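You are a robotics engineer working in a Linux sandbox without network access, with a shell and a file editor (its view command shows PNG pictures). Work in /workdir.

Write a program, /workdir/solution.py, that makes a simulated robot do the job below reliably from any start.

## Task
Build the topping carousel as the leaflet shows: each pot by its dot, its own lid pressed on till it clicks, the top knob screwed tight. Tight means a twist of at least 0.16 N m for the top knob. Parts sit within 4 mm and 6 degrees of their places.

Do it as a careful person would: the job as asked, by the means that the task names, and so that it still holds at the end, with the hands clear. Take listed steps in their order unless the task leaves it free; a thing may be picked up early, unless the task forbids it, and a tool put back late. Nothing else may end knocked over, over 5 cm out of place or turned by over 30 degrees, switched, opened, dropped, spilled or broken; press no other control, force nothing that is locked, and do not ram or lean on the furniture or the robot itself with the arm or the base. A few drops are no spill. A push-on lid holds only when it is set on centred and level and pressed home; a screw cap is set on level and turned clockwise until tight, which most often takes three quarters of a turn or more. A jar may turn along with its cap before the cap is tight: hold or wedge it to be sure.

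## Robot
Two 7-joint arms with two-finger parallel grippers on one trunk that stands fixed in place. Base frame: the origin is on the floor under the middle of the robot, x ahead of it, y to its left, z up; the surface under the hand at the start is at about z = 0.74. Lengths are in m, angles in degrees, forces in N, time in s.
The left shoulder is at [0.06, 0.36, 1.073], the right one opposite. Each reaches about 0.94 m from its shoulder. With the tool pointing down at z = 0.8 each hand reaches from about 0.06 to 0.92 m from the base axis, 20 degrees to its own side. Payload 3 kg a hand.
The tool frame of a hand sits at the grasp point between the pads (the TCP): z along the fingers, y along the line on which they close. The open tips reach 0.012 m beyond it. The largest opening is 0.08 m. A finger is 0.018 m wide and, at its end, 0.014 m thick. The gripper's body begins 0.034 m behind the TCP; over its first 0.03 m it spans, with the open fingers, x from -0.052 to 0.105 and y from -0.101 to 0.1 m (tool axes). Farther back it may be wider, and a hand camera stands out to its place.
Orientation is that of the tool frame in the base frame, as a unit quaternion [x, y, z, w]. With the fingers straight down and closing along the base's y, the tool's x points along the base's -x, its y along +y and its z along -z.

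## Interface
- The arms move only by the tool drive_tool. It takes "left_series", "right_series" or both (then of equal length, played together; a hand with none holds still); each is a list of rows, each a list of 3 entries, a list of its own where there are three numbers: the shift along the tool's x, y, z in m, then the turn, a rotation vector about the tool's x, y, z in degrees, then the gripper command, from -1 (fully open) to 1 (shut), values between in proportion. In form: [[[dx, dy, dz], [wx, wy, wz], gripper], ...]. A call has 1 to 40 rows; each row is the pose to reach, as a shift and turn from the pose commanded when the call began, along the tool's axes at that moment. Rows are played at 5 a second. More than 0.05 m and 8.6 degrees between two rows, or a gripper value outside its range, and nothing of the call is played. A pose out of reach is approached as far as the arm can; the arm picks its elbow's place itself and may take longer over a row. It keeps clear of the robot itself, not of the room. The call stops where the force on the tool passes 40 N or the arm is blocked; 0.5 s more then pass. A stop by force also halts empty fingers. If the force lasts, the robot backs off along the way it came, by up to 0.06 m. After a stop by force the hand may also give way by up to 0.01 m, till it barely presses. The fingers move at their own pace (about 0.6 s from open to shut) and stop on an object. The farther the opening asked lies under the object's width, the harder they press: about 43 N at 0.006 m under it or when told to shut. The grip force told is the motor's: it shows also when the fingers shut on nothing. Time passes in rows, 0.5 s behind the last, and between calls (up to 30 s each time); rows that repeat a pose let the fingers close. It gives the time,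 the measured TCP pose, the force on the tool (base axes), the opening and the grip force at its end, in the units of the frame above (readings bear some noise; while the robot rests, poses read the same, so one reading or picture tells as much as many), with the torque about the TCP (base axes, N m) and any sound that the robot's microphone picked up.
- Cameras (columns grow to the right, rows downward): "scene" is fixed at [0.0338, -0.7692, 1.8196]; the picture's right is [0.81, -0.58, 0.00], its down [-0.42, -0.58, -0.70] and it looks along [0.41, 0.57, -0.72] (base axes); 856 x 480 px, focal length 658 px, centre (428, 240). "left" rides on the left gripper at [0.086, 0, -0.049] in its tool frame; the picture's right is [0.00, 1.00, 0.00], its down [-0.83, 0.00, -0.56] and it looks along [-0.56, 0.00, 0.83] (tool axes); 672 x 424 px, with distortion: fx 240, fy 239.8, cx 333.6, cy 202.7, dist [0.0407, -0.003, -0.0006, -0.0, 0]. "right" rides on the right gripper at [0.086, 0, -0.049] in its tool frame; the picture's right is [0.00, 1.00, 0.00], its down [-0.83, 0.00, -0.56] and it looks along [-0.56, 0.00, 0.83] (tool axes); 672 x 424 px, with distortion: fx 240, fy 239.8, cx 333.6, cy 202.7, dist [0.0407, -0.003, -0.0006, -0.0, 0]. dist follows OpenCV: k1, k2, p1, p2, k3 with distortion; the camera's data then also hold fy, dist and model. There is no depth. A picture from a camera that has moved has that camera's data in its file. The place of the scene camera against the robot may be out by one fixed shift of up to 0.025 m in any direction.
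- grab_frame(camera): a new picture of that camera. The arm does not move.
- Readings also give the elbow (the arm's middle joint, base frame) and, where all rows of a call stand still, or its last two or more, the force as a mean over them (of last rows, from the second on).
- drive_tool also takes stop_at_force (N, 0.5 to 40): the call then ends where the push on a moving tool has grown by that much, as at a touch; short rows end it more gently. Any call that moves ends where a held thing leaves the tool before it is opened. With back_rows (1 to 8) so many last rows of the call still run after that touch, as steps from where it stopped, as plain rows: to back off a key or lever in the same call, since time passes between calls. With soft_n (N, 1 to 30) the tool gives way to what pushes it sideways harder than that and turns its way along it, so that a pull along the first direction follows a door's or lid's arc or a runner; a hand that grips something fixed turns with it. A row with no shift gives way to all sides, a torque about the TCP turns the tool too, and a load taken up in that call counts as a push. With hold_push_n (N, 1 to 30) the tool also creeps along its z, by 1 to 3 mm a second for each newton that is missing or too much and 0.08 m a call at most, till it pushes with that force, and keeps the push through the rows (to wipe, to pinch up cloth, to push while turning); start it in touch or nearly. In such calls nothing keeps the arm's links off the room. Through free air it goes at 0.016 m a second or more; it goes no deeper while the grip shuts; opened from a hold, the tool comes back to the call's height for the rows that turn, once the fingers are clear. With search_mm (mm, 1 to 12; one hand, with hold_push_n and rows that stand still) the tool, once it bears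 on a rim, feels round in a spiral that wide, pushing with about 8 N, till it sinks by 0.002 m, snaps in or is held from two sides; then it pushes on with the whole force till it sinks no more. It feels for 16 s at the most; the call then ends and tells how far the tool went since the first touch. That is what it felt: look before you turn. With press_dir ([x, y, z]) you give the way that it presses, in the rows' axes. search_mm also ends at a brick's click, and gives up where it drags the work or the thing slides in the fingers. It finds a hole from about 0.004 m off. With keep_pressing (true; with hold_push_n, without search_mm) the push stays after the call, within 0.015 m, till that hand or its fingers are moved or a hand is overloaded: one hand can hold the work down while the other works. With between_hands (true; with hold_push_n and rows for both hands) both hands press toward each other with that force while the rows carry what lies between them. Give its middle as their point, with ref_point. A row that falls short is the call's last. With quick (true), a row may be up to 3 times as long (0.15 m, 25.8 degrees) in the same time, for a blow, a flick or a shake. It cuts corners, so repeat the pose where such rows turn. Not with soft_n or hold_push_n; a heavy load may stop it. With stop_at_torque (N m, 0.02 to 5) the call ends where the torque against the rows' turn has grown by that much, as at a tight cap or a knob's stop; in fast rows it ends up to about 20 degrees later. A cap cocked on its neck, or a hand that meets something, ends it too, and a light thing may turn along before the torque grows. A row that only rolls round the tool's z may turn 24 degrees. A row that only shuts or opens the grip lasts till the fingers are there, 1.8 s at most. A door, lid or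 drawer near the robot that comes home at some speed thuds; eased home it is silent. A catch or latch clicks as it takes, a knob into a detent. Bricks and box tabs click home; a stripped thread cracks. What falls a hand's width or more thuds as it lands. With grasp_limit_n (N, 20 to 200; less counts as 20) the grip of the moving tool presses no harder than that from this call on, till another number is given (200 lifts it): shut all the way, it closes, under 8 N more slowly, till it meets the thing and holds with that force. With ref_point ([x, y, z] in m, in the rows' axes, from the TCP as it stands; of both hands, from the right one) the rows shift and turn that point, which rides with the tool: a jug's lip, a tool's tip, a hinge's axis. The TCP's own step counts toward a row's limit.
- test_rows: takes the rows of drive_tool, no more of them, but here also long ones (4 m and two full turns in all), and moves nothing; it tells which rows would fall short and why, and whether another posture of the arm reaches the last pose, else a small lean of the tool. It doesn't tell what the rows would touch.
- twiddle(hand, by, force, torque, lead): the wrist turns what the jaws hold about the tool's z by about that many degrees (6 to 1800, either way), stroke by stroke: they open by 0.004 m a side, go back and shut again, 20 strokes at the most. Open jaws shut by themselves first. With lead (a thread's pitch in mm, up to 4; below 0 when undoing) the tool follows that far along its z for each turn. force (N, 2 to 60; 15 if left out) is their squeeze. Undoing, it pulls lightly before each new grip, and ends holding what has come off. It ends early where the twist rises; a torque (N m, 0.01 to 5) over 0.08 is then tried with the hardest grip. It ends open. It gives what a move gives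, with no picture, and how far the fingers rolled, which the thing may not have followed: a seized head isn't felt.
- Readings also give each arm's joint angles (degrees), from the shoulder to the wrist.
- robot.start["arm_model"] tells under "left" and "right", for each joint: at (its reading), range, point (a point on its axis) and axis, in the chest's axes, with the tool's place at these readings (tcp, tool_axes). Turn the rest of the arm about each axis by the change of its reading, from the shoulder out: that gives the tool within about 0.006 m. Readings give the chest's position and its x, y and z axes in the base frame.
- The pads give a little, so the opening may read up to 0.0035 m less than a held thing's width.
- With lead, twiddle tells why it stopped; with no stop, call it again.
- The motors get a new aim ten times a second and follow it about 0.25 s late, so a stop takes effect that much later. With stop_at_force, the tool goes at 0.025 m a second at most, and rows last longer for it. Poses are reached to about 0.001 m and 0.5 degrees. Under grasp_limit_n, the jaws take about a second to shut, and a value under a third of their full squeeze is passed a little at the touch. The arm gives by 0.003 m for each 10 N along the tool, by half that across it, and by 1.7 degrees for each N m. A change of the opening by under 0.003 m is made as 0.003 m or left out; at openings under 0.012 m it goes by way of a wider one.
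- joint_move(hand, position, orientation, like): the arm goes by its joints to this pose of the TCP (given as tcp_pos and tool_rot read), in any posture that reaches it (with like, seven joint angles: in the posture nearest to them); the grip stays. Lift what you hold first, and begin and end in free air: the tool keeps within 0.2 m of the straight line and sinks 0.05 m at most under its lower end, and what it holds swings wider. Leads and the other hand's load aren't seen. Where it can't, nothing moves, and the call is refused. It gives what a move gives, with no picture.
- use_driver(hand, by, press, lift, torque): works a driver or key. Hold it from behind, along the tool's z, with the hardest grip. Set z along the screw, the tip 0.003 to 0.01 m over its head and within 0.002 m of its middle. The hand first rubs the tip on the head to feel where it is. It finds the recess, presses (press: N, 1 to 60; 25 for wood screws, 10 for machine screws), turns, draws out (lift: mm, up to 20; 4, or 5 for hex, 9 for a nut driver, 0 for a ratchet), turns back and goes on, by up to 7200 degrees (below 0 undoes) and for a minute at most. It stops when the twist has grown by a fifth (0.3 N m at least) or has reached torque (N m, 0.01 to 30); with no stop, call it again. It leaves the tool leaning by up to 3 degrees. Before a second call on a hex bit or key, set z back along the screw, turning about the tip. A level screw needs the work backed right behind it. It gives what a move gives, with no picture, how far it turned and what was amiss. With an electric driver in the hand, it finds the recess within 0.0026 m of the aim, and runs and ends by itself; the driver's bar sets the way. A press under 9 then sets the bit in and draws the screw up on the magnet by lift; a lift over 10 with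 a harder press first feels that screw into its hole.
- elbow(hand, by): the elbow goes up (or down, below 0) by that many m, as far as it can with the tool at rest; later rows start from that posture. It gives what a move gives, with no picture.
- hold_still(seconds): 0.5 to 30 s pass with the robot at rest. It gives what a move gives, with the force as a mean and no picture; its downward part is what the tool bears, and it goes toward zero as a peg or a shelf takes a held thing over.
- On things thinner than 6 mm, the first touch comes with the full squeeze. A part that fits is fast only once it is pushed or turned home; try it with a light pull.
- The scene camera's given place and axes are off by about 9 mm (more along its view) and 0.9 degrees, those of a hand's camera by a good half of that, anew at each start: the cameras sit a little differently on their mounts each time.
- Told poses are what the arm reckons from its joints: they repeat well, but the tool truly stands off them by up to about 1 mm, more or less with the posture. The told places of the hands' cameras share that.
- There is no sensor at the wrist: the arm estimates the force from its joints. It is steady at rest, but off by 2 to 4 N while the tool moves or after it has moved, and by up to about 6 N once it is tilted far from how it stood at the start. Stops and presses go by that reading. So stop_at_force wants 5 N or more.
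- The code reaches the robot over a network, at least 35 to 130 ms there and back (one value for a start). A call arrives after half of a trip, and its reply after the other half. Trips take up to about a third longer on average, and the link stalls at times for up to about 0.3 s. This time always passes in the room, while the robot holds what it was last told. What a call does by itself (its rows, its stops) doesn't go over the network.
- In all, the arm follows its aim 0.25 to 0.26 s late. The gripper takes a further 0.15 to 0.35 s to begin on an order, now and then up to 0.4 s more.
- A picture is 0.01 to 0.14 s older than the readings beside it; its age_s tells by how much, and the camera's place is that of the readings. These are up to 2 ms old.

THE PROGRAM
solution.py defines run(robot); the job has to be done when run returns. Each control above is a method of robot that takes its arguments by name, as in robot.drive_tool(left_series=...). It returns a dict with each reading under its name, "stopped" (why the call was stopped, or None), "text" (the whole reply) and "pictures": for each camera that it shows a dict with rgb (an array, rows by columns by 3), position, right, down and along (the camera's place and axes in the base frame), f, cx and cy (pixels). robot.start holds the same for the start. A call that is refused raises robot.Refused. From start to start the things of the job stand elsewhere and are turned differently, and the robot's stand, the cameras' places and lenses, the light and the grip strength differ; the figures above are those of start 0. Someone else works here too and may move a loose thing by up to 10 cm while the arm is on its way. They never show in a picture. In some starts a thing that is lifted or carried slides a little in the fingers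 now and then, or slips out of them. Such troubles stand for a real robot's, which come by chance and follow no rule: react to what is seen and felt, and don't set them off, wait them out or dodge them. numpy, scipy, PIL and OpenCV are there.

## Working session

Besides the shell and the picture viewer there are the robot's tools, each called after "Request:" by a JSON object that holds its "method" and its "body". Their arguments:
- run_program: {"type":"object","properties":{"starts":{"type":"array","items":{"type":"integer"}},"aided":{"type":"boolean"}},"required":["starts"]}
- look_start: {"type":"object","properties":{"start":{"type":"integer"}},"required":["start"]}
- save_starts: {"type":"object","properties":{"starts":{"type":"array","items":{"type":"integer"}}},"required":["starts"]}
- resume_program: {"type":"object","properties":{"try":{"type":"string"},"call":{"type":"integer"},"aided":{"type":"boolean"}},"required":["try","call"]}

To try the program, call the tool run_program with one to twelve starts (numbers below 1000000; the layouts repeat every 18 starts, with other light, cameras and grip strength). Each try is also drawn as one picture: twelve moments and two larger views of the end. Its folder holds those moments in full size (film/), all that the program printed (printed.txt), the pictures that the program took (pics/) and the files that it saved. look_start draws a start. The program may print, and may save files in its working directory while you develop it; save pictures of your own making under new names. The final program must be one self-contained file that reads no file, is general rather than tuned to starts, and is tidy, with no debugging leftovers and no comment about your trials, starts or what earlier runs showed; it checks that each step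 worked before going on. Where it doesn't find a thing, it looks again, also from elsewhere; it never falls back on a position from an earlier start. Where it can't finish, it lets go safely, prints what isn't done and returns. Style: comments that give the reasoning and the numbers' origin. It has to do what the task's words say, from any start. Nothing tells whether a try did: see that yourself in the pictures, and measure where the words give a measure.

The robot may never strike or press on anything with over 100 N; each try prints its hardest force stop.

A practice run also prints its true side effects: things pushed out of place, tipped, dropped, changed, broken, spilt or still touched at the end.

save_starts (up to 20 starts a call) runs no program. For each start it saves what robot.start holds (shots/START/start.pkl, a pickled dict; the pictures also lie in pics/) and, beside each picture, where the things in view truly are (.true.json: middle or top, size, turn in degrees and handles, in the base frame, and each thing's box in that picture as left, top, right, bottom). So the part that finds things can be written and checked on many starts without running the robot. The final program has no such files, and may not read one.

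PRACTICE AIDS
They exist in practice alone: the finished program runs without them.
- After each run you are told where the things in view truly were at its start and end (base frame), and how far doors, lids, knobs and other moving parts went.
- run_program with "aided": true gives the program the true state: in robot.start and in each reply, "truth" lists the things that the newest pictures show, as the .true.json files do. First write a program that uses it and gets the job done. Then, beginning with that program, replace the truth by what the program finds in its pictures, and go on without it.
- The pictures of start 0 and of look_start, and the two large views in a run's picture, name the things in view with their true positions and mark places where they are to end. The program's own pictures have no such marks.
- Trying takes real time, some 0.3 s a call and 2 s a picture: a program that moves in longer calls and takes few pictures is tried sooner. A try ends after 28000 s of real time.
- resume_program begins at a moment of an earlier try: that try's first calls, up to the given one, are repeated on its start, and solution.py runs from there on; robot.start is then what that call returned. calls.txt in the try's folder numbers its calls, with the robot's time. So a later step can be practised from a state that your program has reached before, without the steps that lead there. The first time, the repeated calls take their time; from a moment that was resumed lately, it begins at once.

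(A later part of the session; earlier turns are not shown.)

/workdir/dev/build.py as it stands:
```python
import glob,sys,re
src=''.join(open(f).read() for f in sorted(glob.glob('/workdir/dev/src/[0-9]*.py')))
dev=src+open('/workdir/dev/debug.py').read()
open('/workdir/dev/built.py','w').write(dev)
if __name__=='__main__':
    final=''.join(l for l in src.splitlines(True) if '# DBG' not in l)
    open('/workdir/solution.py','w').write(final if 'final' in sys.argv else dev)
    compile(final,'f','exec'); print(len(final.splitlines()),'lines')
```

```bash
cd /workdir; cat dev/src/60_job*
```

```text
# ---------------------------------------------------------------------------- the job

LOOK_HEIGHT = 1.1        # at this height the hand is clear of everything on the table
HOVER = 0.075            # from this far above a grip the camera sees the part past the fingers
TRIES = 8

# Pitches at which a part can be put in its place, best first. The spindle stands 0.155 m out of
# the foot, so for the low parts the hand leans and lets it pass between palm and camera.
PITCHES = {"ring": (-40,), "turntable": (-40,), "spacer": (-40,), "knob": (0,), "tier": (0, 15, 30),
           "pot": (0, -15, 15, 30), "lid": (0, -15, 15), "bottle": (0, 20, 35, 50)}
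TABLE_PITCHES = (0, 20, -20, 35, -40, 50)
LEAN_RANGE = (-68, 22)   # beyond these pitches the hand meets the table before a low part does
SPINDLE_ROOM = 0.095     # so much of the spindle may stand above the TCP of the leaning hand

Grip = collections.namedtuple("Grip", "arm pitch yaw end_yaw")


def stand_off(load, pitch):
    """How high the TCP is when the load (points in the tool frame) is down, or the hand nearly."""
    up = tool_rotation(0, pitch)[2]
    return max(-(load @ up).min(), 0.004 - (BODY @ up).min())


def cheapest_lanes(tolls, stride, lane):
    """The way through rows of tolls, from middle lane to middle lane, that costs the least."""
    lanes = np.arange(tolls.shape[1])
    change = abs(lanes - lanes[:, None])
    length = np.where(change <= 2, np.hypot(stride, lane * change), np.inf)
    total, sources = np.where(lanes == lanes.mean(), 0, np.inf), []
    for behind, ahead in itertools.pairwise(tolls):
        options = total + length * (behind + ahead[:, None])
        sources.append(options.argmin(1))
        total = options.min(1)
    way = [len(lanes) // 2]
    for source in sources[::-1]:
        way.append(source[way[-1]])
    return total[way[0]], way[::-1]


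class Job:
    def __init__(self, robot):
        self.table = Table()
        self.arms = [Arm(robot, "left"), Arm(robot, "right")]
        self.tried = collections.defaultdict(list)     # the grips used on each part so far
        self.came_from = []                    # where the held part stood, if on the ground

    # ------------------------------------------------------------------------ getting about

    def route(self, arm, start, goal):
        """Poses between two others that clear everything.

        A load is carried low and round other things rather than over them, so that it
        comes to little harm should it slip.
        """
        table, stride = self.table, 0.022 if arm.held else 0.04
        relief = table.relief([arm.held]).widened(BERTH)
        relief.heights = np.maximum(relief.heights, table.ground.heights)
        count = int(max(apart(start, goal) / stride, np.linalg.norm((goal - start)[3:]) / 7)) + 2
        along = np.linspace(0, 1, count)
        aside = np.outer(0.02 * np.arange(-12, 13), [*heading(bearing(goal - start) + 90), 0, 0])
        ways = []
        for turning in ((0, 1), (0, 0.6), (0.4, 1)):       # turn all the way, early or late
            share = np.column_stack([along] * 3 + [ramp(along, *turning)] * 2)
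            poses = ((start + share * (goal - start))[:, None] + aside).reshape(-1, 5)
            strain, points = arm.body(poses, max(arm.width, arm.opening))
            climb = (relief.at(points) + BERTH - points[..., 2]).max(1)
            if arm.held:
                fall = poses[:, 2] + climb - stand_off(arm.load(), start[4]) - TABLE_Z
                tolls = 1 + 40 * fall + 2 * (relief.at(poses) > TABLE_Z + 0.006) + 100 * (table.inland(poses) < 0.05)
            else:
                climb = np.maximum(climb, 0)
                tolls = 1 + 10 * climb
            tolls += 30 * np.isinf(strain) + 300 * ramp(table.off_walls(points), BERTH, 0)
            poses[:, 2] += climb
            cost, lanes = cheapest_lanes(tolls.reshape(count, -1), max(apart(start, goal) / count, 0.01), 0.02)
            ways.append((cost, poses.reshape(count, -1, 5)[np.arange(count), lanes]))
            if cost < 2.1 * max(apart(start, goal), 0.01 * count):     # nothing is in the way
                break
        way = min(ways, key=lambda entry: entry[0])[1]
        way[[0, -1], 2] = np.maximum(way[[0, -1], 2], [start[2], goal[2]])
        # Each height holds for the neighbouring poses too, and is reached by a slope.
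        steps = np.maximum(abs(np.arange(count) - np.arange(count)[:, None]) - 1, 0)
        way[:, 2] = (way[:, 2] - 1.2 * stride * steps).max(1)
        note("route", arm.side, "cost %.2f top %.3f low %.3f aside %.2f n %d" % (min(w[0] for w in ways), way[:, 2].max(), way[:, 2].min(), abs((way[:, :2] - start[:2]) @ aside[-1, :2]).max() / 0.24, count))  # DBG
        return way

    def travel(self, arm, place, yaw, pitch, opening=None):
        start, goal = np.array([*arm.aim, *arm.angles()]), np.array([*place, yaw, pitch])
        way = self.route(arm, start, goal)
        if opening is not None and arm.aim[2] < way[0, 2] - 0.002:     # get clear before the jaws move
            arm.move(way[0, :3], rest=1)
        # The arm rounds corners, so it rests for a row at the top of a climb or descent.
        arm.move(place, yaw, pitch, opening, 0.035 if arm.held else 0.048, rest=1, via=[way[0], *way, way[-1]])

    def park(self, arm):
        """Draw a hand back to its own side, out of the other arm's way."""
        place, yaw = ((0.33, 0.47, 1.15), 0) if arm.side == "left" else ((0.33, -0.55, 1.15), -20)
        if not arm.parked:
            try:
                self.travel(arm, place, yaw, 0)
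            except Trouble:
                arm.rise(max(0, LOOK_HEIGHT - arm.aim[2]))
            if abs(arm.joints[2]) > 10 or apart(arm.aim, place) > 0.01:
                arm.straighten(place, yaw)
            arm.parked = True

    def take_turn(self, arm):
        """Park the other hand, and this one too if its elbow has wandered far."""
        for other in self.arms:
            if other is not arm or abs(arm.joints[2]) > 40:
                self.park(other)

    def view_from(self, arm, eye, yaw, pitch):
        """Take a picture with the camera about there; a view cut short is still a view."""
        with contextlib.suppress(Trouble):
            self.travel(arm, eye - tool_rotation(yaw, pitch) @ arm.camera.eye_in_tool, yaw, pitch, OPEN)
        return arm.look()

    def view_of(self, arm, place, distance, yaw, pitch):
        """A picture with this place in its middle, from nearby if the arm can't get just there."""
        eye = place - distance * tool_rotation(yaw, pitch) @ arm.camera.axes_in_tool[:, 2]
        inward = -heading(bearing(eye - arm.chain.shoulder))
        eyes = eye + np.array([back * inward + rise * UP for rise in (0, 0.05, 0.1, 0.15)
                               for back in (0, 0.05, -0.05, 0.1, -0.1, 0.15, 0.2, 0.25, 0.3)])
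        tcps = eyes - tool_rotation(yaw, pitch) @ arm.camera.eye_in_tool
        strain, gaps = self.table.judge(arm, np.c_[tcps - 0.03 * UP, [[yaw, pitch]] * len(tcps)], OPEN)
        cost = np.linalg.norm(eyes - eye, axis=1) + 0.03 * strain + (gaps < BERTH)
        return self.view_from(arm, eyes[cost.argmin()], yaw, pitch) if cost.min() < 1 else arm.look()

    # ------------------------------------------------------------------------ finding things

    def overview(self, arm):
        """Three pictures from high over the arm's half of the table. The fingers hide one
        side of each, so the camera faces three ways."""
        self.take_turn(arm)
        side = arm.chain.sense
        middle = 0.42 if side > 0 else -0.15
        return [self.view_from(arm, np.array([x, middle + side * y, z]), -side * yaw, pitch)
                for x, y, z, yaw, pitch in ((0.52, -0.02, 1.25, 0, -28), (0.62, 0.03, 1.22, 85, -25),
                                            (0.72, -0.1, 1.2, 160, -30))]

    def calibrate(self, arm, anchor):
        """Learn a camera's tint and seat from views of one large part, and return the views."""
        side, camera = arm.chain.sense, arm.camera
        for _ in range(3):
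            camera.forget()
            views = self.overview(arm)
            camera.balance(views)
            self.table.search(views, [anchor])
            if anchor.pos is None:
                continue
            # Close views at other leans tell the camera's shift from its turn.
            sight = anchor.pos + [0, 0 if side > 0 else -0.12, 0.02]
            views += [self.view_of(arm, sight + offset * heading(90 - side * yaw), distance, -side * yaw, pitch)
                      for offset, distance, yaw, pitch in ((0.04, 0.33, 130, -5), (-0.04, 0.3, 70, -38),
                                                           (0.05, 0.33, 30, 5), (-0.05, 0.3, -25, -20))]
            for reaches in ((12, 9, 6, 4), (3, 2, 1.5)):
                adjust(views, [anchor], (0.02, 0.02, 0.002, 0, 0, 5), (), reaches, camera)
            note("seat", arm.side, camera.shift * 1000, Rotation.from_matrix(camera.turn).as_rotvec(degrees=True), np.round([evidence([v], anchor)[0] for v in views], 2))  # DBG
            # If a view disagrees, the part was moved between the pictures.
            if all(evidence([view], anchor)[0] > 0.3 for view in views if anchor.in_plain_view(view, ())):
                camera.doubt = 0.003
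                for view in views:
                    view.refresh()
                return views
        raise Trouble(f"the {anchor.name} is not to be made out")

    def survey(self):
        """Look over the table with each hand, calibrate both cameras and find every part."""
        table, (left, right) = self.table, self.arms
        for arm in self.arms:
            arm.move(at_height(arm.aim, max(arm.aim[2], LOOK_HEIGHT)))
        views = self.calibrate(right, table["foot"]) + self.calibrate(left, table["turntable"])
        table.read_dots(views)
        table.first_yaw = table["turntable"].yaw
        table.read_room(views)
        table.search(views, [thing for thing in table.things if thing.pos is None])
        # With many flat parts on known levels in the fit, the cameras' seats come out better.
        for arm in self.arms:
            own = [view for view in views if view.camera is arm.camera]
            flat = [thing for thing in table.known() if thing.kind not in ("knob", "spacer", "bottle")
                    and min(apart(view.eye, thing.pos) for view in own) < 0.25]
            for thing in flat:
                thing.pos[2] = table.level(thing.pos)
            adjust(own, flat, (0.004, 0.004, 0, 0, 0, 5), table.known(), (2.5, 2, 1.5, 1.5), arm.camera)
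            arm.camera.doubt = 0.0005
            note("seat", arm.side, arm.camera.shift * 1000, Rotation.from_matrix(arm.camera.turn).as_rotvec(degrees=True))  # DBG

    def look_at(self, place):
        """Pictures of a place from three sides, by the nearer hand."""
        arm = min(self.arms, key=lambda arm: apart(arm.chain.shoulder, place))
        self.take_turn(arm)
        facing, side = bearing(place - arm.chain.shoulder), arm.chain.sense
        return [self.view_of(arm, at_height(place, TABLE_Z + 0.03), 0.33, facing - side * yaw, pitch)
                for yaw, pitch in ((-30, -10), (60, -15), (150, -15))]

    def find(self, thing):
        """Look for a thing where it was last known, then over the whole table."""
        note("find", thing.name)  # DBG
        table, was_done = self.table, thing.done
        if thing.kind == "foot":
            if not table.confirm_base(self.look_at(thing.pos)):
                raise Trouble("the carousel is not to be made out")
            return
        thing.done = False
        for _ in range(2):
            if thing.pos is None:
                table.search_fallen([view for arm in self.arms for view in self.overview(arm)], thing)
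            if thing.pos is None:
                break
            views = self.look_at(thing.pos)
            if apart(thing.pos, table.base().pos) < 0.2 and thing.kind != "turntable":
                table.confirm_base(views)
            table.search_fallen(views, thing)
            if thing.pos is not None:
                for view in views:
                    table.watch(view, [thing])
                # A part that has dropped into its seat can stay, unless it has to click or be screwed.
                if table.is_due(thing) and table.seated(thing) and (was_done or thing.kind not in ("lid", "knob")):
                    table.settle(thing)
                break
        thing.doubted = False

    # ------------------------------------------------------------------------ choosing a grip

    def costs(self, arm, tcp, yaws, pitch, width, skip, hover=HOVER):
        """For each yaw, how awkward it is to come down to a pose (infinite: impossible)."""
        poses = np.c_[np.tile(tcp, (len(yaws), 1)), yaws, np.full(len(yaws), pitch)]
        strain, gaps = self.table.judge(arm, poses, width, skip)
        strain += arm.chain.solve(poses[:, :3] + hover * UP, yaws, tool_rotation(yaws, pitch))[0]
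        return 0.75 * strain + np.where(gaps > 0, 6 * ramp(gaps, BERTH, 0) ** 2, np.inf)

    def shyness(self, thing, arm, pitch, yaws):
        """Grips like those that have failed on this part are taken less readily."""
        return sum(ramp(abs(yaws - grip.yaw), 50, 0) for grip in self.tried[thing]
                   if (grip.arm, grip.pitch) == (arm, pitch))

    def grips(self, thing, start, goal, pitches, turn=(0, YAW_STEP), hover=HOVER, skip=()):
        """Ways to take a thing at start and set it down at goal with one hand, best first."""
        yaws, foot = np.arange(-230.0, 231, YAW_STEP), self.table["foot"]
        end_yaws = yaws + wrap(turn[0], YAW_STEP)
        turns = end_yaws - yaws[:, None]
        turning = np.where(abs(wrap(turns - turn[0], turn[1])) < 1, abs(turns) / 400, np.inf)
        # Round the spindle, the camera should face the middle: it then sees the whole turntable.
        if 0.03 < apart(foot.pos, goal) < 0.1:
            turning += 0.7 * (1 - np.cos(np.radians(end_yaws - bearing(foot.pos - goal))))
        width, found = thing.width + CLEARANCE, []
        for arm, (rank, pitch) in itertools.product(self.arms, enumerate(pitches)):
            lift = thing.grip_point(pitch) - thing.pos
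            threaded = [foot] if apart(foot.pos, start) < 0.01 else []
            taking = self.costs(arm, start + lift, yaws, pitch, width, [thing, *threaded])
            if np.isinf(taking).all():
                continue
            taking += self.shyness(thing, arm, pitch, yaws)
            setting = self.costs(arm, goal + lift[2] * UP, end_yaws, pitch, width, [thing, *skip], hover)
            total = taking[:, None] + setting + turning + 0.7 * rank + 0.3 * arm.parked
            first, last = np.unravel_index(total.argmin(), total.shape)
            found.append((total.min(), Grip(arm, pitch, yaws[first], end_yaws[last])))
        found.sort(key=lambda entry: entry[0])
        note("grips", thing.name, [(round(float(c), 2), g.arm.side, *np.round(g[1:]).tolist()) for c, g in found[:2]])  # DBG
< truncated lines 261-310 >
...  axis, options = thing.rot[:, 2], []
        yaws = wrap(bearing(axis), YAW_STEP) + np.arange(-230, 231, YAW_STEP)
        # A thing rights itself from well within the lean at which it would topple.
        play = 0.6 * np.degrees(np.arctan2(thing.shape.profile[0, 0], thing.shape.height / 2))
        for arm, pitch in itertools.product(self.arms, (LEAN_RANGE[1], 10, -5, -20, -40)):
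            costs = self.costs(arm, thing.grip_point(pitch), yaws, pitch, thing.width + CLEARANCE, [thing])
            for yaw, cost in zip(yaws, costs + self.shyness(thing, arm, pitch, yaws)):
                askew = abs(axis @ heading(yaw + 90))
                lean = np.degrees(np.arctan2(axis @ heading(yaw), axis[2]))
                for aim in (0, -90, 90, 180):
                    wanted = pitch + wrap(lean - aim)
                    miss = abs(wanted - np.clip(wanted, *LEAN_RANGE))
                    if np.isfinite(cost) and askew < 0.2 and miss < (12 if aim else play):
                        options.append((cost + 15 * askew + abs(aim) / 15 + miss / 10 + abs(wanted) / 100,
                                        Grip(arm, pitch, yaw, None), np.clip(wanted, *LEAN_RANGE)))
        spots = self.table.free_spots(thing, (0.5, thing.pos[1]))
        for _, grip, end_pitch in sorted(options, key=lambda entry: entry[0])[:8]:
            tool = tool_rotation(grip.yaw, grip.pitch)
            load = (thing.to_base(thing.shape.skin) - thing.grip_point(grip.pitch)) @ tool
            if landing := self.landing(grip.arm, thing, load, grip.yaw, end_pitch, spots):
                note("stand up", thing.name, grip.arm.side, grip[1:], end_pitch, landing, _)  # DBG
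                self.pick(thing, grip)
                self.set_down(grip.arm, *landing, end_pitch)
                return True
        return False

    def make_room(self, thing):
        """Move the loose neighbour that most likely keeps the hands from a thing or its seat."""
        spots = thing.pos, self.table.seat(thing)[1]
        near = [(min(apart(other.pos, spot) for spot in spots) - other.top + TABLE_Z, other)
                for other in self.table.known() if not other.done and other is not thing]
        for gap, other in sorted(near, key=lambda entry: entry[0]):
            if gap < 0.09 and (self.stand_up(other) if other.tilt > 8 else self.move_aside(other, onward=False)):
                return
        raise Trouble("no hand could get at it")

    def advance(self, thing):
        """Take a part one step nearer to its seat: upright, then within one hand's reach, then home."""
        if thing.pos is None:
            self.find(thing)
            if thing.pos is None:
                raise Trouble("it is nowhere to be seen")
        elif thing.tilt > 8:
            if not self.stand_up(thing):
                self.make_room(thing)
        elif grips := self.grips_to_seat(thing, thing.pos):
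            self.pick(thing, grips[0])
            self.place(thing, grips[0])
            self.inspect(thing, grips[0].arm)
        elif not self.move_aside(thing, onward=True):
            self.make_room(thing)

    # ------------------------------------------------------------------------ handling

    def pick(self, thing, grip):
        arm, table = grip.arm, self.table
        self.tried[thing].append(grip)
        self.take_turn(arm)
        self.travel(arm, thing.grip_point(grip.pitch) + HOVER * UP, grip.yaw, grip.pitch, thing.width + CLEARANCE)
        # A second look follows with the fingertips just over the thing, as it may be moved meanwhile.
        for span, height in ((0.012, thing.top + 0.022), (0.004, 0)):
            view = arm.look()
            table.watch(view, [thing])
            thing.doubted = not table.confirm([view], thing, span)
            if any(other.doubted and apart(other.pos, thing.pos) < 0.25 for other in table.known()):
                raise Trouble("something has been moved")
            point = thing.grip_point(grip.pitch)
            if arm.move(at_height(point, max(point[2], height)), step=0.005, rest=1, stop_at_force=7):
                thing.doubted = True
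                raise Trouble("the hand met something on the way down")
        arm.move(opening=0, rest=3)
        if abs(arm.width - thing.width) > (0.003 if thing.tilt < 8 else 0.005):
            thing.doubted = True
            raise Trouble("the fingers did not close on it")
        # The jaws centre it along their line.
        thing.pos = thing.pos + arm.tool[:, 1] * ((arm.tcp - thing.grip_point(grip.pitch)) @ arm.tool[:, 1])
        self.came_from = [at_height(thing.pos, table.level(thing.pos))] * bool(thing.tilt < 0.01 and thing.pos[2] < TABLE_Z + 0.01)
        arm.take(thing)
        arm.heard = ""

    def remeasure(self, arm, view):
        """See how the held thing lies in the fingers, and return the pitch that sets it upright.

        It can only slide in the pads' plane and turn about the closing line. What it seems to be
        off along that line is the camera's error, which the seat in the same picture shares.
        """
        thing, (yaw, pitch) = arm.held, arm.angles()
        before = thing.pos, thing.rot
        align([view], thing, 0.0045, lifts=np.arange(-0.009, 0.004, 0.0015), step=0.0015)
        adjust([view], [thing], (0.004, 0.002, 0.004, 0, 5, 0), yaw=yaw)
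        edges = evidence([view], thing)[0]
        lean = np.degrees(np.arcsin(thing.rot[:, 2] @ heading(yaw)))
        note("in hand", thing.name, ((thing.pos - before[0]) @ about_z(yaw) * 1000).round(1), "lean %.1f e %.2f" % (lean, edges))  # DBG
        if edges < 0.22 or abs(lean) > 12:
            thing.pos, thing.rot = before
            raise Trouble("it does not lie in the fingers as it should")
        if abs(lean) < 2:                      # within the fit's scatter
            thing.rot, lean = about_z(thing.yaw), 0
        arm.take(thing)
        return pitch + lean

    def set_down(self, arm, spot, yaw, pitch):
        thing, down = arm.held, spot + stand_off(arm.load(), pitch) * UP
        self.travel(arm, down + BERTH * UP, yaw, pitch)
        arm.move(down - 0.002 * UP, step=0.0015, stop_at_force=6)
        arm.let_go()
        upright = thing.tilt < 35
        if upright:
            thing.pos, thing.rot = at_height(thing.pos, spot[2]), about_z(thing.yaw)
        arm.rise(HOVER)
        thing.doubted = not (upright and abs(pitch) < 45 and self.table.confirm([arm.look()], thing, 0.012))

    def place(self, thing, grip):
        """Carry the held thing over its seat, measure both there, and put it in."""
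        arm, table = grip.arm, self.table
        yaw, pitch = grip.end_yaw, grip.pitch
        for _ in range(3):
            guide, seat, _ = table.seat(thing)
            over = at_height(seat, self.hover_height(thing))
            self.travel(arm, arm.tcp_for(over, tool_rotation(yaw, pitch)), yaw, pitch)
            view = arm.look()
            pitch = self.remeasure(arm, view)
            if thing.kind == "turntable":      # it hides the foot, last seen just before
                break
            if not table.confirm_base([view]):
                table["foot"].doubted = True
                raise Trouble("the carousel is not where it was")
            if guide is not table.base() and not table.confirm([view], guide, 0.005):
                guide.doubted = True
                raise Trouble(f"the {guide.name} is not in its place")
            if apart(table.seat(thing)[1], seat) < 0.012:
                break
        _, seat, mouth = table.seat(thing)
        if thing.kind == "tier":
            yaw += wrap(*table.turn_due(thing))
        table["foot"].doubted = True           # should what follows fail, it gets a fresh look
        if arm.move(arm.tcp_for(at_height(seat, mouth + 0.008), tool_rotation(yaw, pitch)), yaw, pitch,
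                    step=0.005, rest=1, stop_at_force=7):
            raise Trouble("something is in the way")
        if thing.kind == "knob":
            self.screw_on(arm)
        else:
            if thing.kind in STACK:
                self.thread(arm, self.release_height(thing))
            else:
                self.sink(arm, seat, mouth)
            if thing.kind == "lid":
                self.press(arm, seat)
            arm.let_go()
        table["foot"].doubted = False
        thing.pos = seat
        table.settle(thing)

    def feel_for_bore(self, arm):
        arm.move(rest=1, hold_push_n=10, search_mm=4, press_dir=(-UP @ arm.aim_tool).tolist())

    def thread(self, arm, depth):
        """Slide the held part down the spindle. It may stand on the tip, and it may catch where
        the stud widens into the shaft, 0.013 m lower."""
        thing, past = arm.held, SPINDLE_TIP - 0.02
        for _ in range(3):
            if thing.pos[2] < past + 0.002 or not arm.lower(past):
                break
            self.feel_for_bore(arm)
        if thing.pos[2] > past + 0.002:
            raise Trouble("it did not go onto the spindle")
        for _ in range(4):                     # the bore has 0.3 mm of play and rubs on the way
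            if thing.pos[2] > depth + 0.008:
                arm.lower(depth + 0.005, step=0.004, force=14)
        if thing.pos[2] > depth + 0.015:
            raise Trouble("it sticks on the spindle")
        if thing.pos[2] > depth + 0.001:
            arm.lower(depth - 0.002 * (thing.kind in ("spacer", "tier")))

    def sink(self, arm, seat, mouth):
        """Lower the held thing into its seat. If it lands on the rim, lift it and try a little
        to the side: rubbing round would only spin the turntable."""
        thing = arm.held
        offsets = [np.zeros(3)] + [radius * heading(start + arm.angles()[0] + 90 * i)
                                   for radius, start in ((0.0018, 0), (0.003, 45)) for i in (0, 2, 1, 3)]
        for offset in offsets:
            if offset.any():
                arm.move(arm.tcp_for(at_height(seat + offset, mouth + 0.004)), step=0.003, rest=1)
            arm.lower(seat[2] - 0.004)
            if thing.pos[2] < (seat[2] + mouth) / 2:
                return
            arm.rise(0.005)
        raise Trouble("it did not go into its seat")

    def press(self, arm, seat):
        """Lids snap home between 14 and 20 N; a call is cut off at 40 N."""
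        for force in (22, 12):
            if "snap" not in arm.heard:
                arm.lower(seat[2] - 0.016, step=0.001, force=force)
        if "snap" not in arm.heard:
            raise Trouble("it did not click")

    def screw_on(self, arm):
        """Set the knob on the stud and turn it till the twist is well over the 0.16 N m asked."""
        arm.lower(SPINDLE_TIP - 0.008, step=0.001, force=5)
        if arm.held.pos[2] > SPINDLE_TIP - 0.002:
            self.feel_for_bore(arm)
        knob, arm.held = arm.held, None
        for _ in range(6):                     # the thread takes about seven turns
            reply = arm.order("twiddle", hand=arm.side, by=720, force=20, torque=0.25, lead=1.25)
            arm.aim, arm.aim_tool, arm.opening = arm.tcp, arm.tool, arm.width
            note("twiddle", arm.tcp, reply.get("fingers rolled"), reply["stopped"], reply.get("heard"))  # DBG
            if "torque" in str(reply["stopped"]):
                return
        knob.doubted = True
        raise Trouble("it did not come tight")

    def inspect(self, thing, arm):
        """Draw the hand up and see whether the thing sits where it belongs. If one picture
        leaves doubt, the thing is looked at from all round before the next step."""
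        table = self.table
        arm.rise(max(HOVER, SPINDLE_TIP + 0.03 - arm.aim[2] if thing.kind in STACK else 0))
        view = arm.look()
        table.confirm_base([view])
        table.watch(view, [thing])
        aside, lean = (0.001, 0) if thing.kind in STACK else (0.002, 3)
        slack = aside, aside, 0.004, lean, lean, table.slack(thing)[5]
        if table.confirm([view], thing, 0.0015, slack, lifts=np.arange(0, 0.012, 0.002)) and table.seated(thing):
            table.settle(thing)
        else:
            thing.doubted = True
        if thing.kind == "knob":  # DBG
            table.confirm([view], table["tier"], 0.003, turns=range(-20, 21, 2)); table.seated(table["tier"])  # DBG

    def put_back(self, arm):
        """Set the held thing on the table, where it came from if that can be done."""
        thing = arm.held
        if apart(thing.pos, self.table["foot"].pos) < 0.1:
            with contextlib.suppress(Trouble):     # straight up and out of its seat
                arm.rise(max(0, self.hover_height(thing) - thing.pos[2]))
        for spot in self.came_from + self.table.free_spots(thing, (0.45, thing.pos[1])):
            if arm.held and (landing := self.landing(arm, thing, arm.load(), *arm.angles(), [spot])):
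                with contextlib.suppress(Trouble):
                    self.set_down(arm, *landing, arm.angles()[1])
        if arm.held:                           # there is no way to a free spot: down where it is
            with contextlib.suppress(Trouble):
                arm.lower(TABLE_Z, step=0.003)
            thing.doubted = True
            arm.let_go()

    def recover(self):
        """Leave both hands empty and raised."""
        for arm in self.arms:
            with contextlib.suppress(Trouble):
                if arm.held:
                    self.put_back(arm)
                if not arm.parked:
                    arm.move(opening=min(OPEN, max(arm.opening, arm.width + CLEARANCE)), rest=2)
                    arm.rise(max(0, 0.96 - arm.aim[2]))

    def build(self):
        """Work through the leaflet. Each round first finds whatever has gone from its place."""
        self.survey()
        table, rounds = self.table, collections.Counter()
        for thing in table.things:
            thing.doubted = thing.pos is None
        while True:
            thing = (next((thing for thing in table.things[::-1] if thing.doubted), None)
                     or next((table[name] for name in ORDER if not table[name].done), None))
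            if thing is None or rounds[thing, thing.doubted] == TRIES:
                return
            rounds[thing, thing.doubted] += 1
            note("=====", thing.name, "find" * thing.doubted)  # DBG
            try:
                self.find(thing) if thing.doubted else self.advance(thing)
            except Trouble as trouble:
                print(f"{thing.name}: {trouble}")
                note("TROUBLE", thing.name, trouble)  # DBG
                self.recover()


def run(robot):
    job = Job(robot)
    try:
        job.build()
    except Trouble as trouble:
        print(trouble)
    for arm in job.arms:
        with contextlib.suppress(Trouble):
            job.park(arm)
    missing = [name for name in ORDER if not job.table[name].done]
    print("Not done: " + ", ".join(missing) if missing else "The carousel is built.")
    return job  # DBG
```

```bash
cd /workdir; cat dev/debug.py dev/lib.py dev/v.sh; ls runs; ls runs/018_start9; nproc; free -g
```

```text
# ---- development only
import time as _time, pickle as _pickle, re as _re
_NOTES, _CALLS, _T = [], [], [0.0]
def note(*a):
    if isinstance(a[0], Arm):
        arm, r, goal, opt = a
        extra = [l for l in r['text'].split('\n') if not _re.match(r'(time_s|left_|right_|chest|head|stops so far|\w+ joints allow)', l)]
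        a = ('    mv', arm.side[0], 'goal', goal[:3].round(4), '%.0f/%.0f' % tuple(goal[3:]), 'err', ((arm.tcp - goal[:3]) * 1000).round(1), 'F', arm.force, 'w', arm.width, 'j', np.round(arm.joints).astype(int), ' '.join(f'{k[:9]}={v}' for k, v in opt.items() if k != 'press_dir'), '|'.join(extra).replace("the force on the tool changed by as much as was asked; the commanded pose now lies on the row's line, as far along as the tool got", 'touch')[:300])
    with np.printoptions(precision=4, suppress=True, linewidth=300):
        _NOTES.append('%3d %6.1f ' % (len(_CALLS), _T[0]) + ' '.join('%.4g' % x if isinstance(x, float) else str(x) for x in a))
class _Recorder:
    def __init__(s, robot):
        s.robot, s.start, s.Refused = robot, robot.start, robot.Refused
    def __getattr__(s, name):
        def call(**kw):
            r = getattr(s.robot, name)(**kw)
            _T[0] = r.get('time_s', _T[0])
            _CALLS.append((name, kw, {k: ({c: {a: b for a, b in p.items() if a != 'rgb'} for c, p in v.items()} if k == 'pictures' else v) for k, v in r.items()}))
            return r
        return call
_run = run
def run(robot):
    t0 = _time.process_time()
    try:
        return _run(_Recorder(robot))
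    finally:
        note('cpu', _time.process_time() - t0)
        if type(robot).__name__ != 'Replay':
            open('notes.txt', 'w').write('\n'.join(_NOTES) + '\n')
            _pickle.dump((robot.start, _CALLS), open('calls.pkl', 'wb'))
import glob,pickle,json,time,sys,os
sys.path.insert(0,'/workdir/dev')
import build
from built import *
import built
from geo import tile
np.set_printoptions(precision=4,suppress=True,linewidth=170)
def lview(l,cam): return View(l['pic'],cam,l['w'])
def show(v,things,others=(),scale=3,pad=25,full=False,gain=1.0):
    P=[t.outline(v,others)[0] for t in things]; P=np.vstack(P); H,W=v.image.shape[:2]
    uv=v.project(P) if len(P) else np.array([[0,0],[W,H]])
    lo=np.clip(uv.min(0)-pad,0,[W-10,H-10]).astype(int); hi=np.clip(uv.max(0)+pad,10,[W,H]).astype(int)
    if full: lo=np.array([0,0]); hi=np.array([W,H])
    im=np.clip(v.image*gain*(0.6+0.4*v.free[...,None]),0,255).astype(np.uint8)
    im=cv2.resize(im[lo[1]:hi[1],lo[0]:hi[0],::-1],None,fx=scale,fy=scale,interpolation=cv2.INTER_CUBIC)
    for q in (uv-lo+0.5)*scale-0.5: cv2.circle(im,(int(round(q[0])),int(round(q[1]))),1,(255,255,0),-1)
    return im[::-1,::-1].copy()
NAMES={'marble foot':'foot','bearing ring':'ring','turntable':'turntable','salsa pot':'red pot','sour cream pot':'white pot','guacamole pot':'green pot','cheese dip pot':'orange pot','pickled onion pot':'purple pot','sweet corn pot':'yellow pot','spacer column':'spacer','bottle tier':'tier','red sauce bottle':'red bottle','green sauce bottle':'green bottle'}
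def truth(lst): return {NAMES.get(t['name'],t['name']):np.array([t['centre'][0],t['centre'][1],t['foot_top_z'][0]]) for t in lst}

class End(Exception): pass
class Replay:
    replay=True
    class Refused(Exception): pass
    def __init__(s,d):
        s.d=d; s.start,s.calls=pickle.load(open(d+'/calls.pkl','rb')); s.i=0
        s.files=[f for f in sorted(glob.glob(d+'/pics/*.png'),key=lambda f:int(os.path.basename(f).split('_')[0])) if int(os.path.basename(f).split('_')[0])>0]
        s.pic={i:f for i,f in zip([i for i,c in enumerate(s.calls) if c[0]=='grab_frame'],s.files)}
    def picture(s,i):
        c=s.calls[i][1]['camera']; return dict(s.calls[i][2]['pictures'][c],rgb=cv2.imread(s.pic[i])[:,:,::-1].copy())
    def __getattr__(s,name):
        def call(**kw):
            if s.i>=len(s.calls) or s.calls[s.i][0]!=name: raise End(f'{s.i} {name}')
            r=dict(s.calls[s.i][2])
            if name=='grab_frame': r['pictures']={kw['camera']:s.picture(s.i)}
            s.i+=1; return r
        return call
# A stand-in that follows the rows exactly, to check the control flow without the simulator.
class Ideal:
    replay=True
    class Refused(Exception): pass
    def __init__(s,n):
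        s.start=pickle.load(open(f'/workdir/shots/{n}/start.pkl','rb')); s.state=dict(s.start)

def spy(d, calls, what=None):
    """Replay a run and draw the fits made at these call numbers."""
    R=Replay(d); built._NOTES.clear(); built._CALLS.clear(); shots=[]
    orig=built.evidence
    def ev(views,thing,others=()):
        r=orig(views,thing,others)
        if R.i in calls and sys._getframe(1).f_code.co_name in ('confirm','seen_in_hand') and (what is None or what in thing.name):
            im=show(views[0],[thing],others,scale=2 if thing.kind not in('turntable','foot') else 1,pad=18)
            cv2.putText(im,f'{R.i} {thing.name} {r[0]:.2f}',(2,12),0,0.45,(255,255,255),1); shots.append(im)
        if R.i>max(calls): raise End
        return r
    built.evidence=ev
    try: built.run(R)
    except End as e: print('end',e)
    finally: built.evidence=orig
    return shots
#!/bin/bash
# v.sh run from to
awk -v a=$2 -v b=$3 '$1>=a && $1<=b' /workdir/runs/$1/notes.txt | grep -v " trial " | sed 's/stop_at_f/f/; s/    mv / /; s/goal //; s/stopped in row \([0-9]*\) ([a-z]* hand): /<\1> /; s/  */ /g; s/\[ /[/g; s/ \]/]/g' | cut -c1-${4:-190}
002_start1
003_start0
004_start0
005_start0
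006_start0
007_start0
008_start0
009_start0
010_start0
011_start0
011_start1
011_start2
011_start3
011_start4
011_start5
012_start0
012_start1
012_start2
012_start3
012_start4
012_start5
013_start4
013_start6
013_start7
013_start8
014_start0
014_start4
015_start0
015_start5
015_start7
015_start8
016_start0
017_start0
018_start10
018_start11
018_start12
018_start13
018_start14
018_start15
018_start16
018_start17
018_start9
calls.pkl
calls.txt
film
film.png
notes.txt
pics
printed.txt
solution.py
table.pkl
2
               total        used        free      shared  buff/cache   available
Mem:               3           0           3           0           0           3
Swap:              0           0           0
```

```bash
cd /workdir; sed -n 258,313p dev/src/60_job.py; python3 dev/build.py
```

```text
            found.append((total.min(), Grip(arm, pitch, yaws[first], end_yaws[last])))
        found.sort(key=lambda entry: entry[0])
        note("grips", thing.name, [(round(float(c), 2), g.arm.side, *np.round(g[1:]).tolist()) for c, g in found[:2]])  # DBG
        return [grip for cost, grip in found if np.isfinite(cost)]

    def release_height(self, thing):
        """The lowest that a part's underside gets while it is held."""
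        seat = self.table.seat(thing)[1]
        if thing.kind in ("ring", "turntable"):
            return max(seat[2], SPINDLE_TIP - SPINDLE_ROOM - thing.shape.grip[0] - dip(-40))
        return seat[2]

    def hover_height(self, thing):
        """The height of a part's underside from which the camera sees its seat below it."""
        return self.table.seat(thing)[2] + (0.025 if thing.kind in STACK else 0.035)

    def grips_to_seat(self, thing, start):
        guide, seat, _ = self.table.seat(thing)
        goal = at_height(seat, self.release_height(thing))
        skip = [self.table["foot"]] if thing.kind in STACK else [guide] if thing.kind == "lid" else []
        return self.grips(thing, start, goal, PITCHES[thing.kind], self.table.turn_due(thing),
                          self.hover_height(thing) - goal[2], skip)

    def landing(self, arm, thing, load, yaw, pitch, spots):
        """The first spot where the hand can set a load down at this pitch, and the yaw for it."""
        yaws = yaw + np.arange(-180, 181, YAW_STEP)
        for spot in spots:
            tcp = spot + (stand_off(load, pitch) + 0.003) * UP
            cost = self.costs(arm, tcp, yaws, pitch, thing.width + CLEARANCE, [thing])
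            if cost.min() < 5:
                return spot, yaws[np.argmin(cost + abs(yaws - yaw) / 200)]
        return None

    def move_aside(self, thing, onward):
        """Set a thing on a free spot; with onward, one from which it can go to its seat."""
        middle = (thing.pos[1] + self.table["foot"].pos[1]) / 2 if onward else thing.pos[1]
        for spot in self.table.free_spots(thing, (0.45, middle)):
            grips = self.grips(thing, thing.pos, spot, TABLE_PITCHES)
            if not grips and not self.grips(thing, thing.pos, thing.pos, TABLE_PITCHES):
                break
            if grips and (not onward or self.grips_to_seat(thing, spot)):
                self.pick(thing, grips[0])
                self.set_down(grips[0].arm, spot, grips[0].end_yaw, grips[0].pitch)
                return True
        return False

    def stand_up(self, thing):
        """Grip a fallen or leaning thing across its axis and turn it upright by pitching the hand.

        The hand pitches through 90 degrees at the most, so a thing that lies on its head
        goes onto its side first; one that is hemmed in is first moved as it lies.
        """
        axis, options = thing.rot[:, 2], []
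        yaws = wrap(bearing(axis), YAW_STEP) + np.arange(-230, 231, YAW_STEP)
        # A thing rights itself from well within the lean at which it would topple.
        play = 0.6 * np.degrees(np.arctan2(thing.shape.profile[0, 0], thing.shape.height / 2))
1741 lines
```

Request:
{"method": "run_program", "body": {"starts": [0,5,8,12]}}

```text
start 0: the program ran to its end; ended at 160 s after 78 calls; force stops 0; side effects: none; picture: runs/019_start0/film.png
truly, at the start (base frame, m): marble foot middle [0.622, 0.129, 0.829], turned 70.0 degrees; bearing ring middle [0.766, 0.548, 0.75], turned -90.0 degrees; turntable middle [0.606, 0.408, 0.764], turned -90.0 degrees; salsa pot middle [0.603, -0.144, 0.765], turned -90.0 degrees; sour cream pot middle [0.747, -0.064, 0.765], turned 23.0 degrees; guacamole pot middle [0.521, -0.062, 0.765], turned -90.0 degrees; cheese dip pot middle [0.685, -0.144, 0.765], turned -90.0 degrees; pickled onion pot middle [0.602, -0.049, 0.765], turned 31.0 degrees; sweet corn pot middle [0.521, -0.144, 0.765], turned -90.0 degrees; spacer column middle [0.406, 0.632, 0.77], turned -39.0 degrees; bottle tier middle [0.773, 0.39, 0.759], turned -90.0 degrees; red sauce bottle middle [0.833, 0.039, 0.785], turned -138.0 degrees; green sauce bottle middle [0.934, -0.163, 0.785], turned -77.0 degrees; red lid middle [0.589, -0.446, 0.747], turned -128.0 degrees; white lid middle [0.603, -0.226, 0.751], turned -90.0 degrees; green lid middle [0.738, -0.401, 0.747], turned -67.0 degrees
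truly, at the end (base frame, m): marble foot middle [0.712, 0.132, 0.829], turned 67.0 degrees; bearing ring middle [0.766, 0.548, 0.75], turned -90.0 degrees; turntable middle [0.606, 0.408, 0.764], turned -90.0 degrees; salsa pot middle [0.603, -0.144, 0.765], turned -90.0 degrees; sour cream pot middle [0.747, -0.064, 0.765], turned 23.0 degrees; guacamole pot middle [0.521, -0.062, 0.765], turned -90.0 degrees; cheese dip pot middle [0.685, -0.144, 0.765], turned -90.0 degrees; pickled onion pot middle [0.602, -0.049, 0.765], turned 31.0 degrees; sweet corn pot middle [0.521, -0.144, 0.765], turned -90.0 degrees; spacer column middle [0.406, 0.632, 0.77], turned -39.0 degrees; bottle tier middle [0.773, 0.39, 0.759], turned -90.0 degrees; red sauce bottle middle [0.421, 0.06, 0.785], turned 82.0 degrees; green sauce bottle middle [0.934, -0.163, 0.785], turned -77.0 degrees; red lid middle [0.589, -0.446, 0.747], turned -128.0 degrees; white lid middle [0.603, -0.226, 0.751], turned -90.0 degrees; green lid middle [0.738, -0.401, 0.747], turned -67.0 degrees
ring: no hand could get at it
ring: no hand could get at it
ring: no hand could get at it
ring: no hand could get at it
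ring: no hand could get at it
ring: no hand could get at it
ring: no hand could get at it
Not done: ring, turntable, yellow pot, purple pot, orange pot, green pot, white pot, red pot, yellow lid, purple lid, orange lid, green lid, white lid, red lid, spacer, tier, knob, green bottle, red bottle

start 5: the program ran to its end; ended at 915 s after 331 calls; force stops 0; side effects: none; picture: runs/019_start5/film.png
truly, at the start (base frame, m): marble foot middle [0.613, 0.324, 0.829], turned 160.0 degrees; bearing ring middle [0.715, 0.874, 0.746], turned 90.0 degrees; turntable middle [0.606, 0.608, 0.764], turned -90.0 degrees; salsa pot middle [0.603, 0.056, 0.765], turned -90.0 degrees; sour cream pot middle [0.704, 0.128, 0.765], turned 105.0 degrees; guacamole pot middle [0.411, 0.139, 0.761], turned -154.0 degrees; cheese dip pot middle [0.685, 0.056, 0.765], turned -90.0 degrees; pickled onion pot middle [0.59, 0.153, 0.765], turned -67.0 degrees; sweet corn pot middle [0.521, 0.056, 0.765], turned -90.0 degrees; spacer column middle [0.536, 0.847, 0.77], turned -41.0 degrees; bottle tier middle [0.773, 0.59, 0.759], turned -90.0 degrees; red sauce bottle middle [0.78, 0.228, 0.785], turned 65.0 degrees; green sauce bottle middle [0.867, 0.039, 0.785], turned 170.0 degrees; red lid middle [0.554, -0.224, 0.747], turned -92.0 degrees; white lid middle [0.603, -0.026, 0.751], turned -90.0 degrees; green lid middle [0.685, -0.108, 0.751], turned -90.0 degrees
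truly, at the end (base frame, m): turntable middle [0.613, 0.324, 0.796], turned -93.0 degrees; salsa pot middle [0.608, 0.237, 0.802], turned -90.0 degrees; sour cream pot middle [0.687, 0.278, 0.802], turned 103.0 degrees; guacamole pot middle [0.69, 0.364, 0.802], turned -156.0 degrees; cheese dip pot middle [0.617, 0.41, 0.802], turned -64.0 degrees; pickled onion pot middle [0.541, 0.371, 0.802], turned -9.0 degrees; sweet corn pot middle [0.537, 0.285, 0.802], turned -92.0 degrees; spacer column middle [0.613, 0.324, 0.846], turned -40.0 degrees; bottle tier middle [0.613, 0.324, 0.89], turned -91.0 degrees; red sauce bottle middle [0.613, 0.378, 0.925], turned 65.0 degrees; green sauce bottle middle [0.612, 0.269, 0.925], turned -161.0 degrees; red lid middle [0.608, 0.237, 0.82], turned -61.0 degrees; white lid middle [0.687, 0.278, 0.82], turned -90.0 degrees; green lid middle [0.69, 0.364, 0.82], turned -160.0 degrees; orange lid middle [0.617, 0.41, 0.82], turned -21.0 degrees; purple lid middle [0.541, 0.371, 0.82], turned -91.0 degrees
The carousel is built.

start 8: the program ran to its end; ended at 158 s after 77 calls; force stops 0; side effects: none; picture: runs/019_start8/film.png
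truly, at the start (base frame, m): marble foot middle [0.682, 0.302, 0.829], turned -89.0 degrees; bearing ring middle [0.644, 0.838, 0.746], turned -174.0 degrees; turntable middle [0.656, 0.558, 0.764], turned -90.0 degrees; salsa pot middle [0.653, 0.006, 0.765], turned -90.0 degrees; sour cream pot middle [0.746, 0.103, 0.765], turned -143.0 degrees; guacamole pot middle [0.408, 0.163, 0.761], turned 165.0 degrees; cheese dip pot middle [0.735, 0.006, 0.765], turned -90.0 degrees; pickled onion pot middle [0.653, 0.088, 0.765], turned -90.0 degrees; sweet corn pot middle [0.571, 0.006, 0.765], turned -90.0 degrees; spacer column middle [0.468, 0.695, 0.77], turned -168.0 degrees; bottle tier middle [0.823, 0.54, 0.759], turned -90.0 degrees; red sauce bottle middle [0.53, 0.275, 0.785], turned -27.0 degrees; green sauce bottle middle [0.913, 0.203, 0.785], turned 117.0 degrees; red lid middle [0.59, -0.297, 0.747], turned -50.0 degrees; white lid middle [0.653, -0.076, 0.751], turned -90.0 degrees; green lid middle [0.735, -0.158, 0.751], turned -90.0 degrees
truly, at the end (base frame, m): marble foot middle [0.682, 0.302, 0.829], turned -89.0 degrees; bearing ring middle [0.595, 0.781, 0.746], turned -175.0 degrees; turntable middle [0.656, 0.558, 0.764], turned -90.0 degrees; salsa pot middle [0.653, 0.006, 0.765], turned -90.0 degrees; sour cream pot middle [0.746, 0.103, 0.765], turned -143.0 degrees; guacamole pot middle [0.408, 0.163, 0.761], turned 165.0 degrees; cheese dip pot middle [0.735, 0.006, 0.765], turned -90.0 degrees; pickled onion pot middle [0.653, 0.088, 0.765], turned -90.0 degrees; sweet corn pot middle [0.571, 0.006, 0.765], turned -90.0 degrees; spacer column middle [0.468, 0.695, 0.77], turned -168.0 degrees; bottle tier middle [0.823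, 0.54, 0.759], turned -90.0 degrees; red sauce bottle middle [0.46, 0.28, 0.785], turned -27.0 degrees; green sauce bottle middle [0.913, 0.203, 0.785], turned 117.0 degrees; red lid middle [0.59, -0.297, 0.747], turned -50.0 degrees; white lid middle [0.653, -0.076, 0.751], turned -90.0 degrees; green lid middle [0.735, -0.158, 0.751], turned -90.0 degrees
ring: it slipped out of the fingers
ring: no hand could get at it
ring: no hand could get at it
ring: no hand could get at it
ring: no hand could get at it
ring: no hand could get at it
ring: no hand could get at it
Not done: ring, turntable, yellow pot, purple pot, orange pot, green pot, white pot, red pot, yellow lid, purple lid, orange lid, green lid, white lid, red lid, spacer, tier, knob, green bottle, red bottle

start 12: the program ran to its end; ended at 99 s after 53 calls; force stops 0; side effects: none; picture: runs/019_start12/film.png
truly, at the start (base frame, m): marble foot middle [0.587, 0.178, 0.829], turned 41.0 degrees; bearing ring middle [0.766, 0.598, 0.75], turned -90.0 degrees; turntable middle [0.606, 0.458, 0.764], turned -90.0 degrees; salsa pot middle [0.603, -0.094, 0.765], turned -90.0 degrees; sour cream pot middle [0.683, -0.003, 0.765], turned 94.0 degrees; guacamole pot middle [0.384, 0.034, 0.761], turned -133.0 degrees; cheese dip pot middle [0.685, -0.094, 0.765], turned -90.0 degrees; pickled onion pot middle [0.603, -0.012, 0.765], turned -90.0 degrees; sweet corn pot middle [0.521, -0.094, 0.765], turned -90.0 degrees; spacer column middle [0.564, 0.678, 0.77], turned -155.0 degrees; bottle tier middle [0.773, 0.44, 0.759], turned -90.0 degrees; red sauce bottle middle [0.75, 0.009, 0.789], turned -167.0 degrees; green sauce bottle middle [0.891, -0.058, 0.785], turned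 -25.0 degrees; red lid middle [0.437, -0.268, 0.747], turned 44.0 degrees; white lid middle [0.603, -0.176, 0.751], turned -90.0 degrees; green lid middle [0.778, -0.377, 0.747], turned 139.0 degrees
truly, at the end (base frame, m): marble foot middle [0.587, 0.178, 0.829], turned 41.0 degrees; bearing ring middle [0.766, 0.598, 0.75], turned -90.0 degrees; turntable middle [0.606, 0.458, 0.764], turned -90.0 degrees; salsa pot middle [0.603, -0.094, 0.765], turned -90.0 degrees; sour cream pot middle [0.683, -0.003, 0.765], turned 94.0 degrees; guacamole pot middle [0.384, 0.034, 0.761], turned -133.0 degrees; cheese dip pot middle [0.685, -0.094, 0.765], turned -90.0 degrees; pickled onion pot middle [0.603, -0.012, 0.765], turned -90.0 degrees; sweet corn pot middle [0.521, -0.094, 0.765], turned -90.0 degrees; spacer column middle [0.564, 0.678, 0.77], turned -155.0 degrees; bottle tier middle [0.773, 0.44, 0.759], turned -90.0 degrees; red sauce bottle middle [0.75, 0.009, 0.789], turned -167.0 degrees; green sauce bottle middle [0.891, -0.058, 0.785], turned -25.0 degrees; red lid middle [0.437, -0.268, 0.747], turned 44.0 degrees; white lid middle [0.603, -0.176, 0.751], turned -90.0 degrees; green lid middle [0.778, -0.377, 0.747], turned 139.0 degrees
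ring: no hand could get at it
ring: no hand could get at it
ring: no hand could get at it
ring: no hand could get at it
ring: no hand could get at it
ring: no hand could get at it
ring: no hand could get at it
ring: no hand could get at it
Not done: ring, turntable, yellow pot, purple pot, orange pot, green pot, white pot, red pot, yellow lid, purple lid, orange lid, green lid, white lid, red lid, spacer, tier, knob, green bottle, red bottle
```

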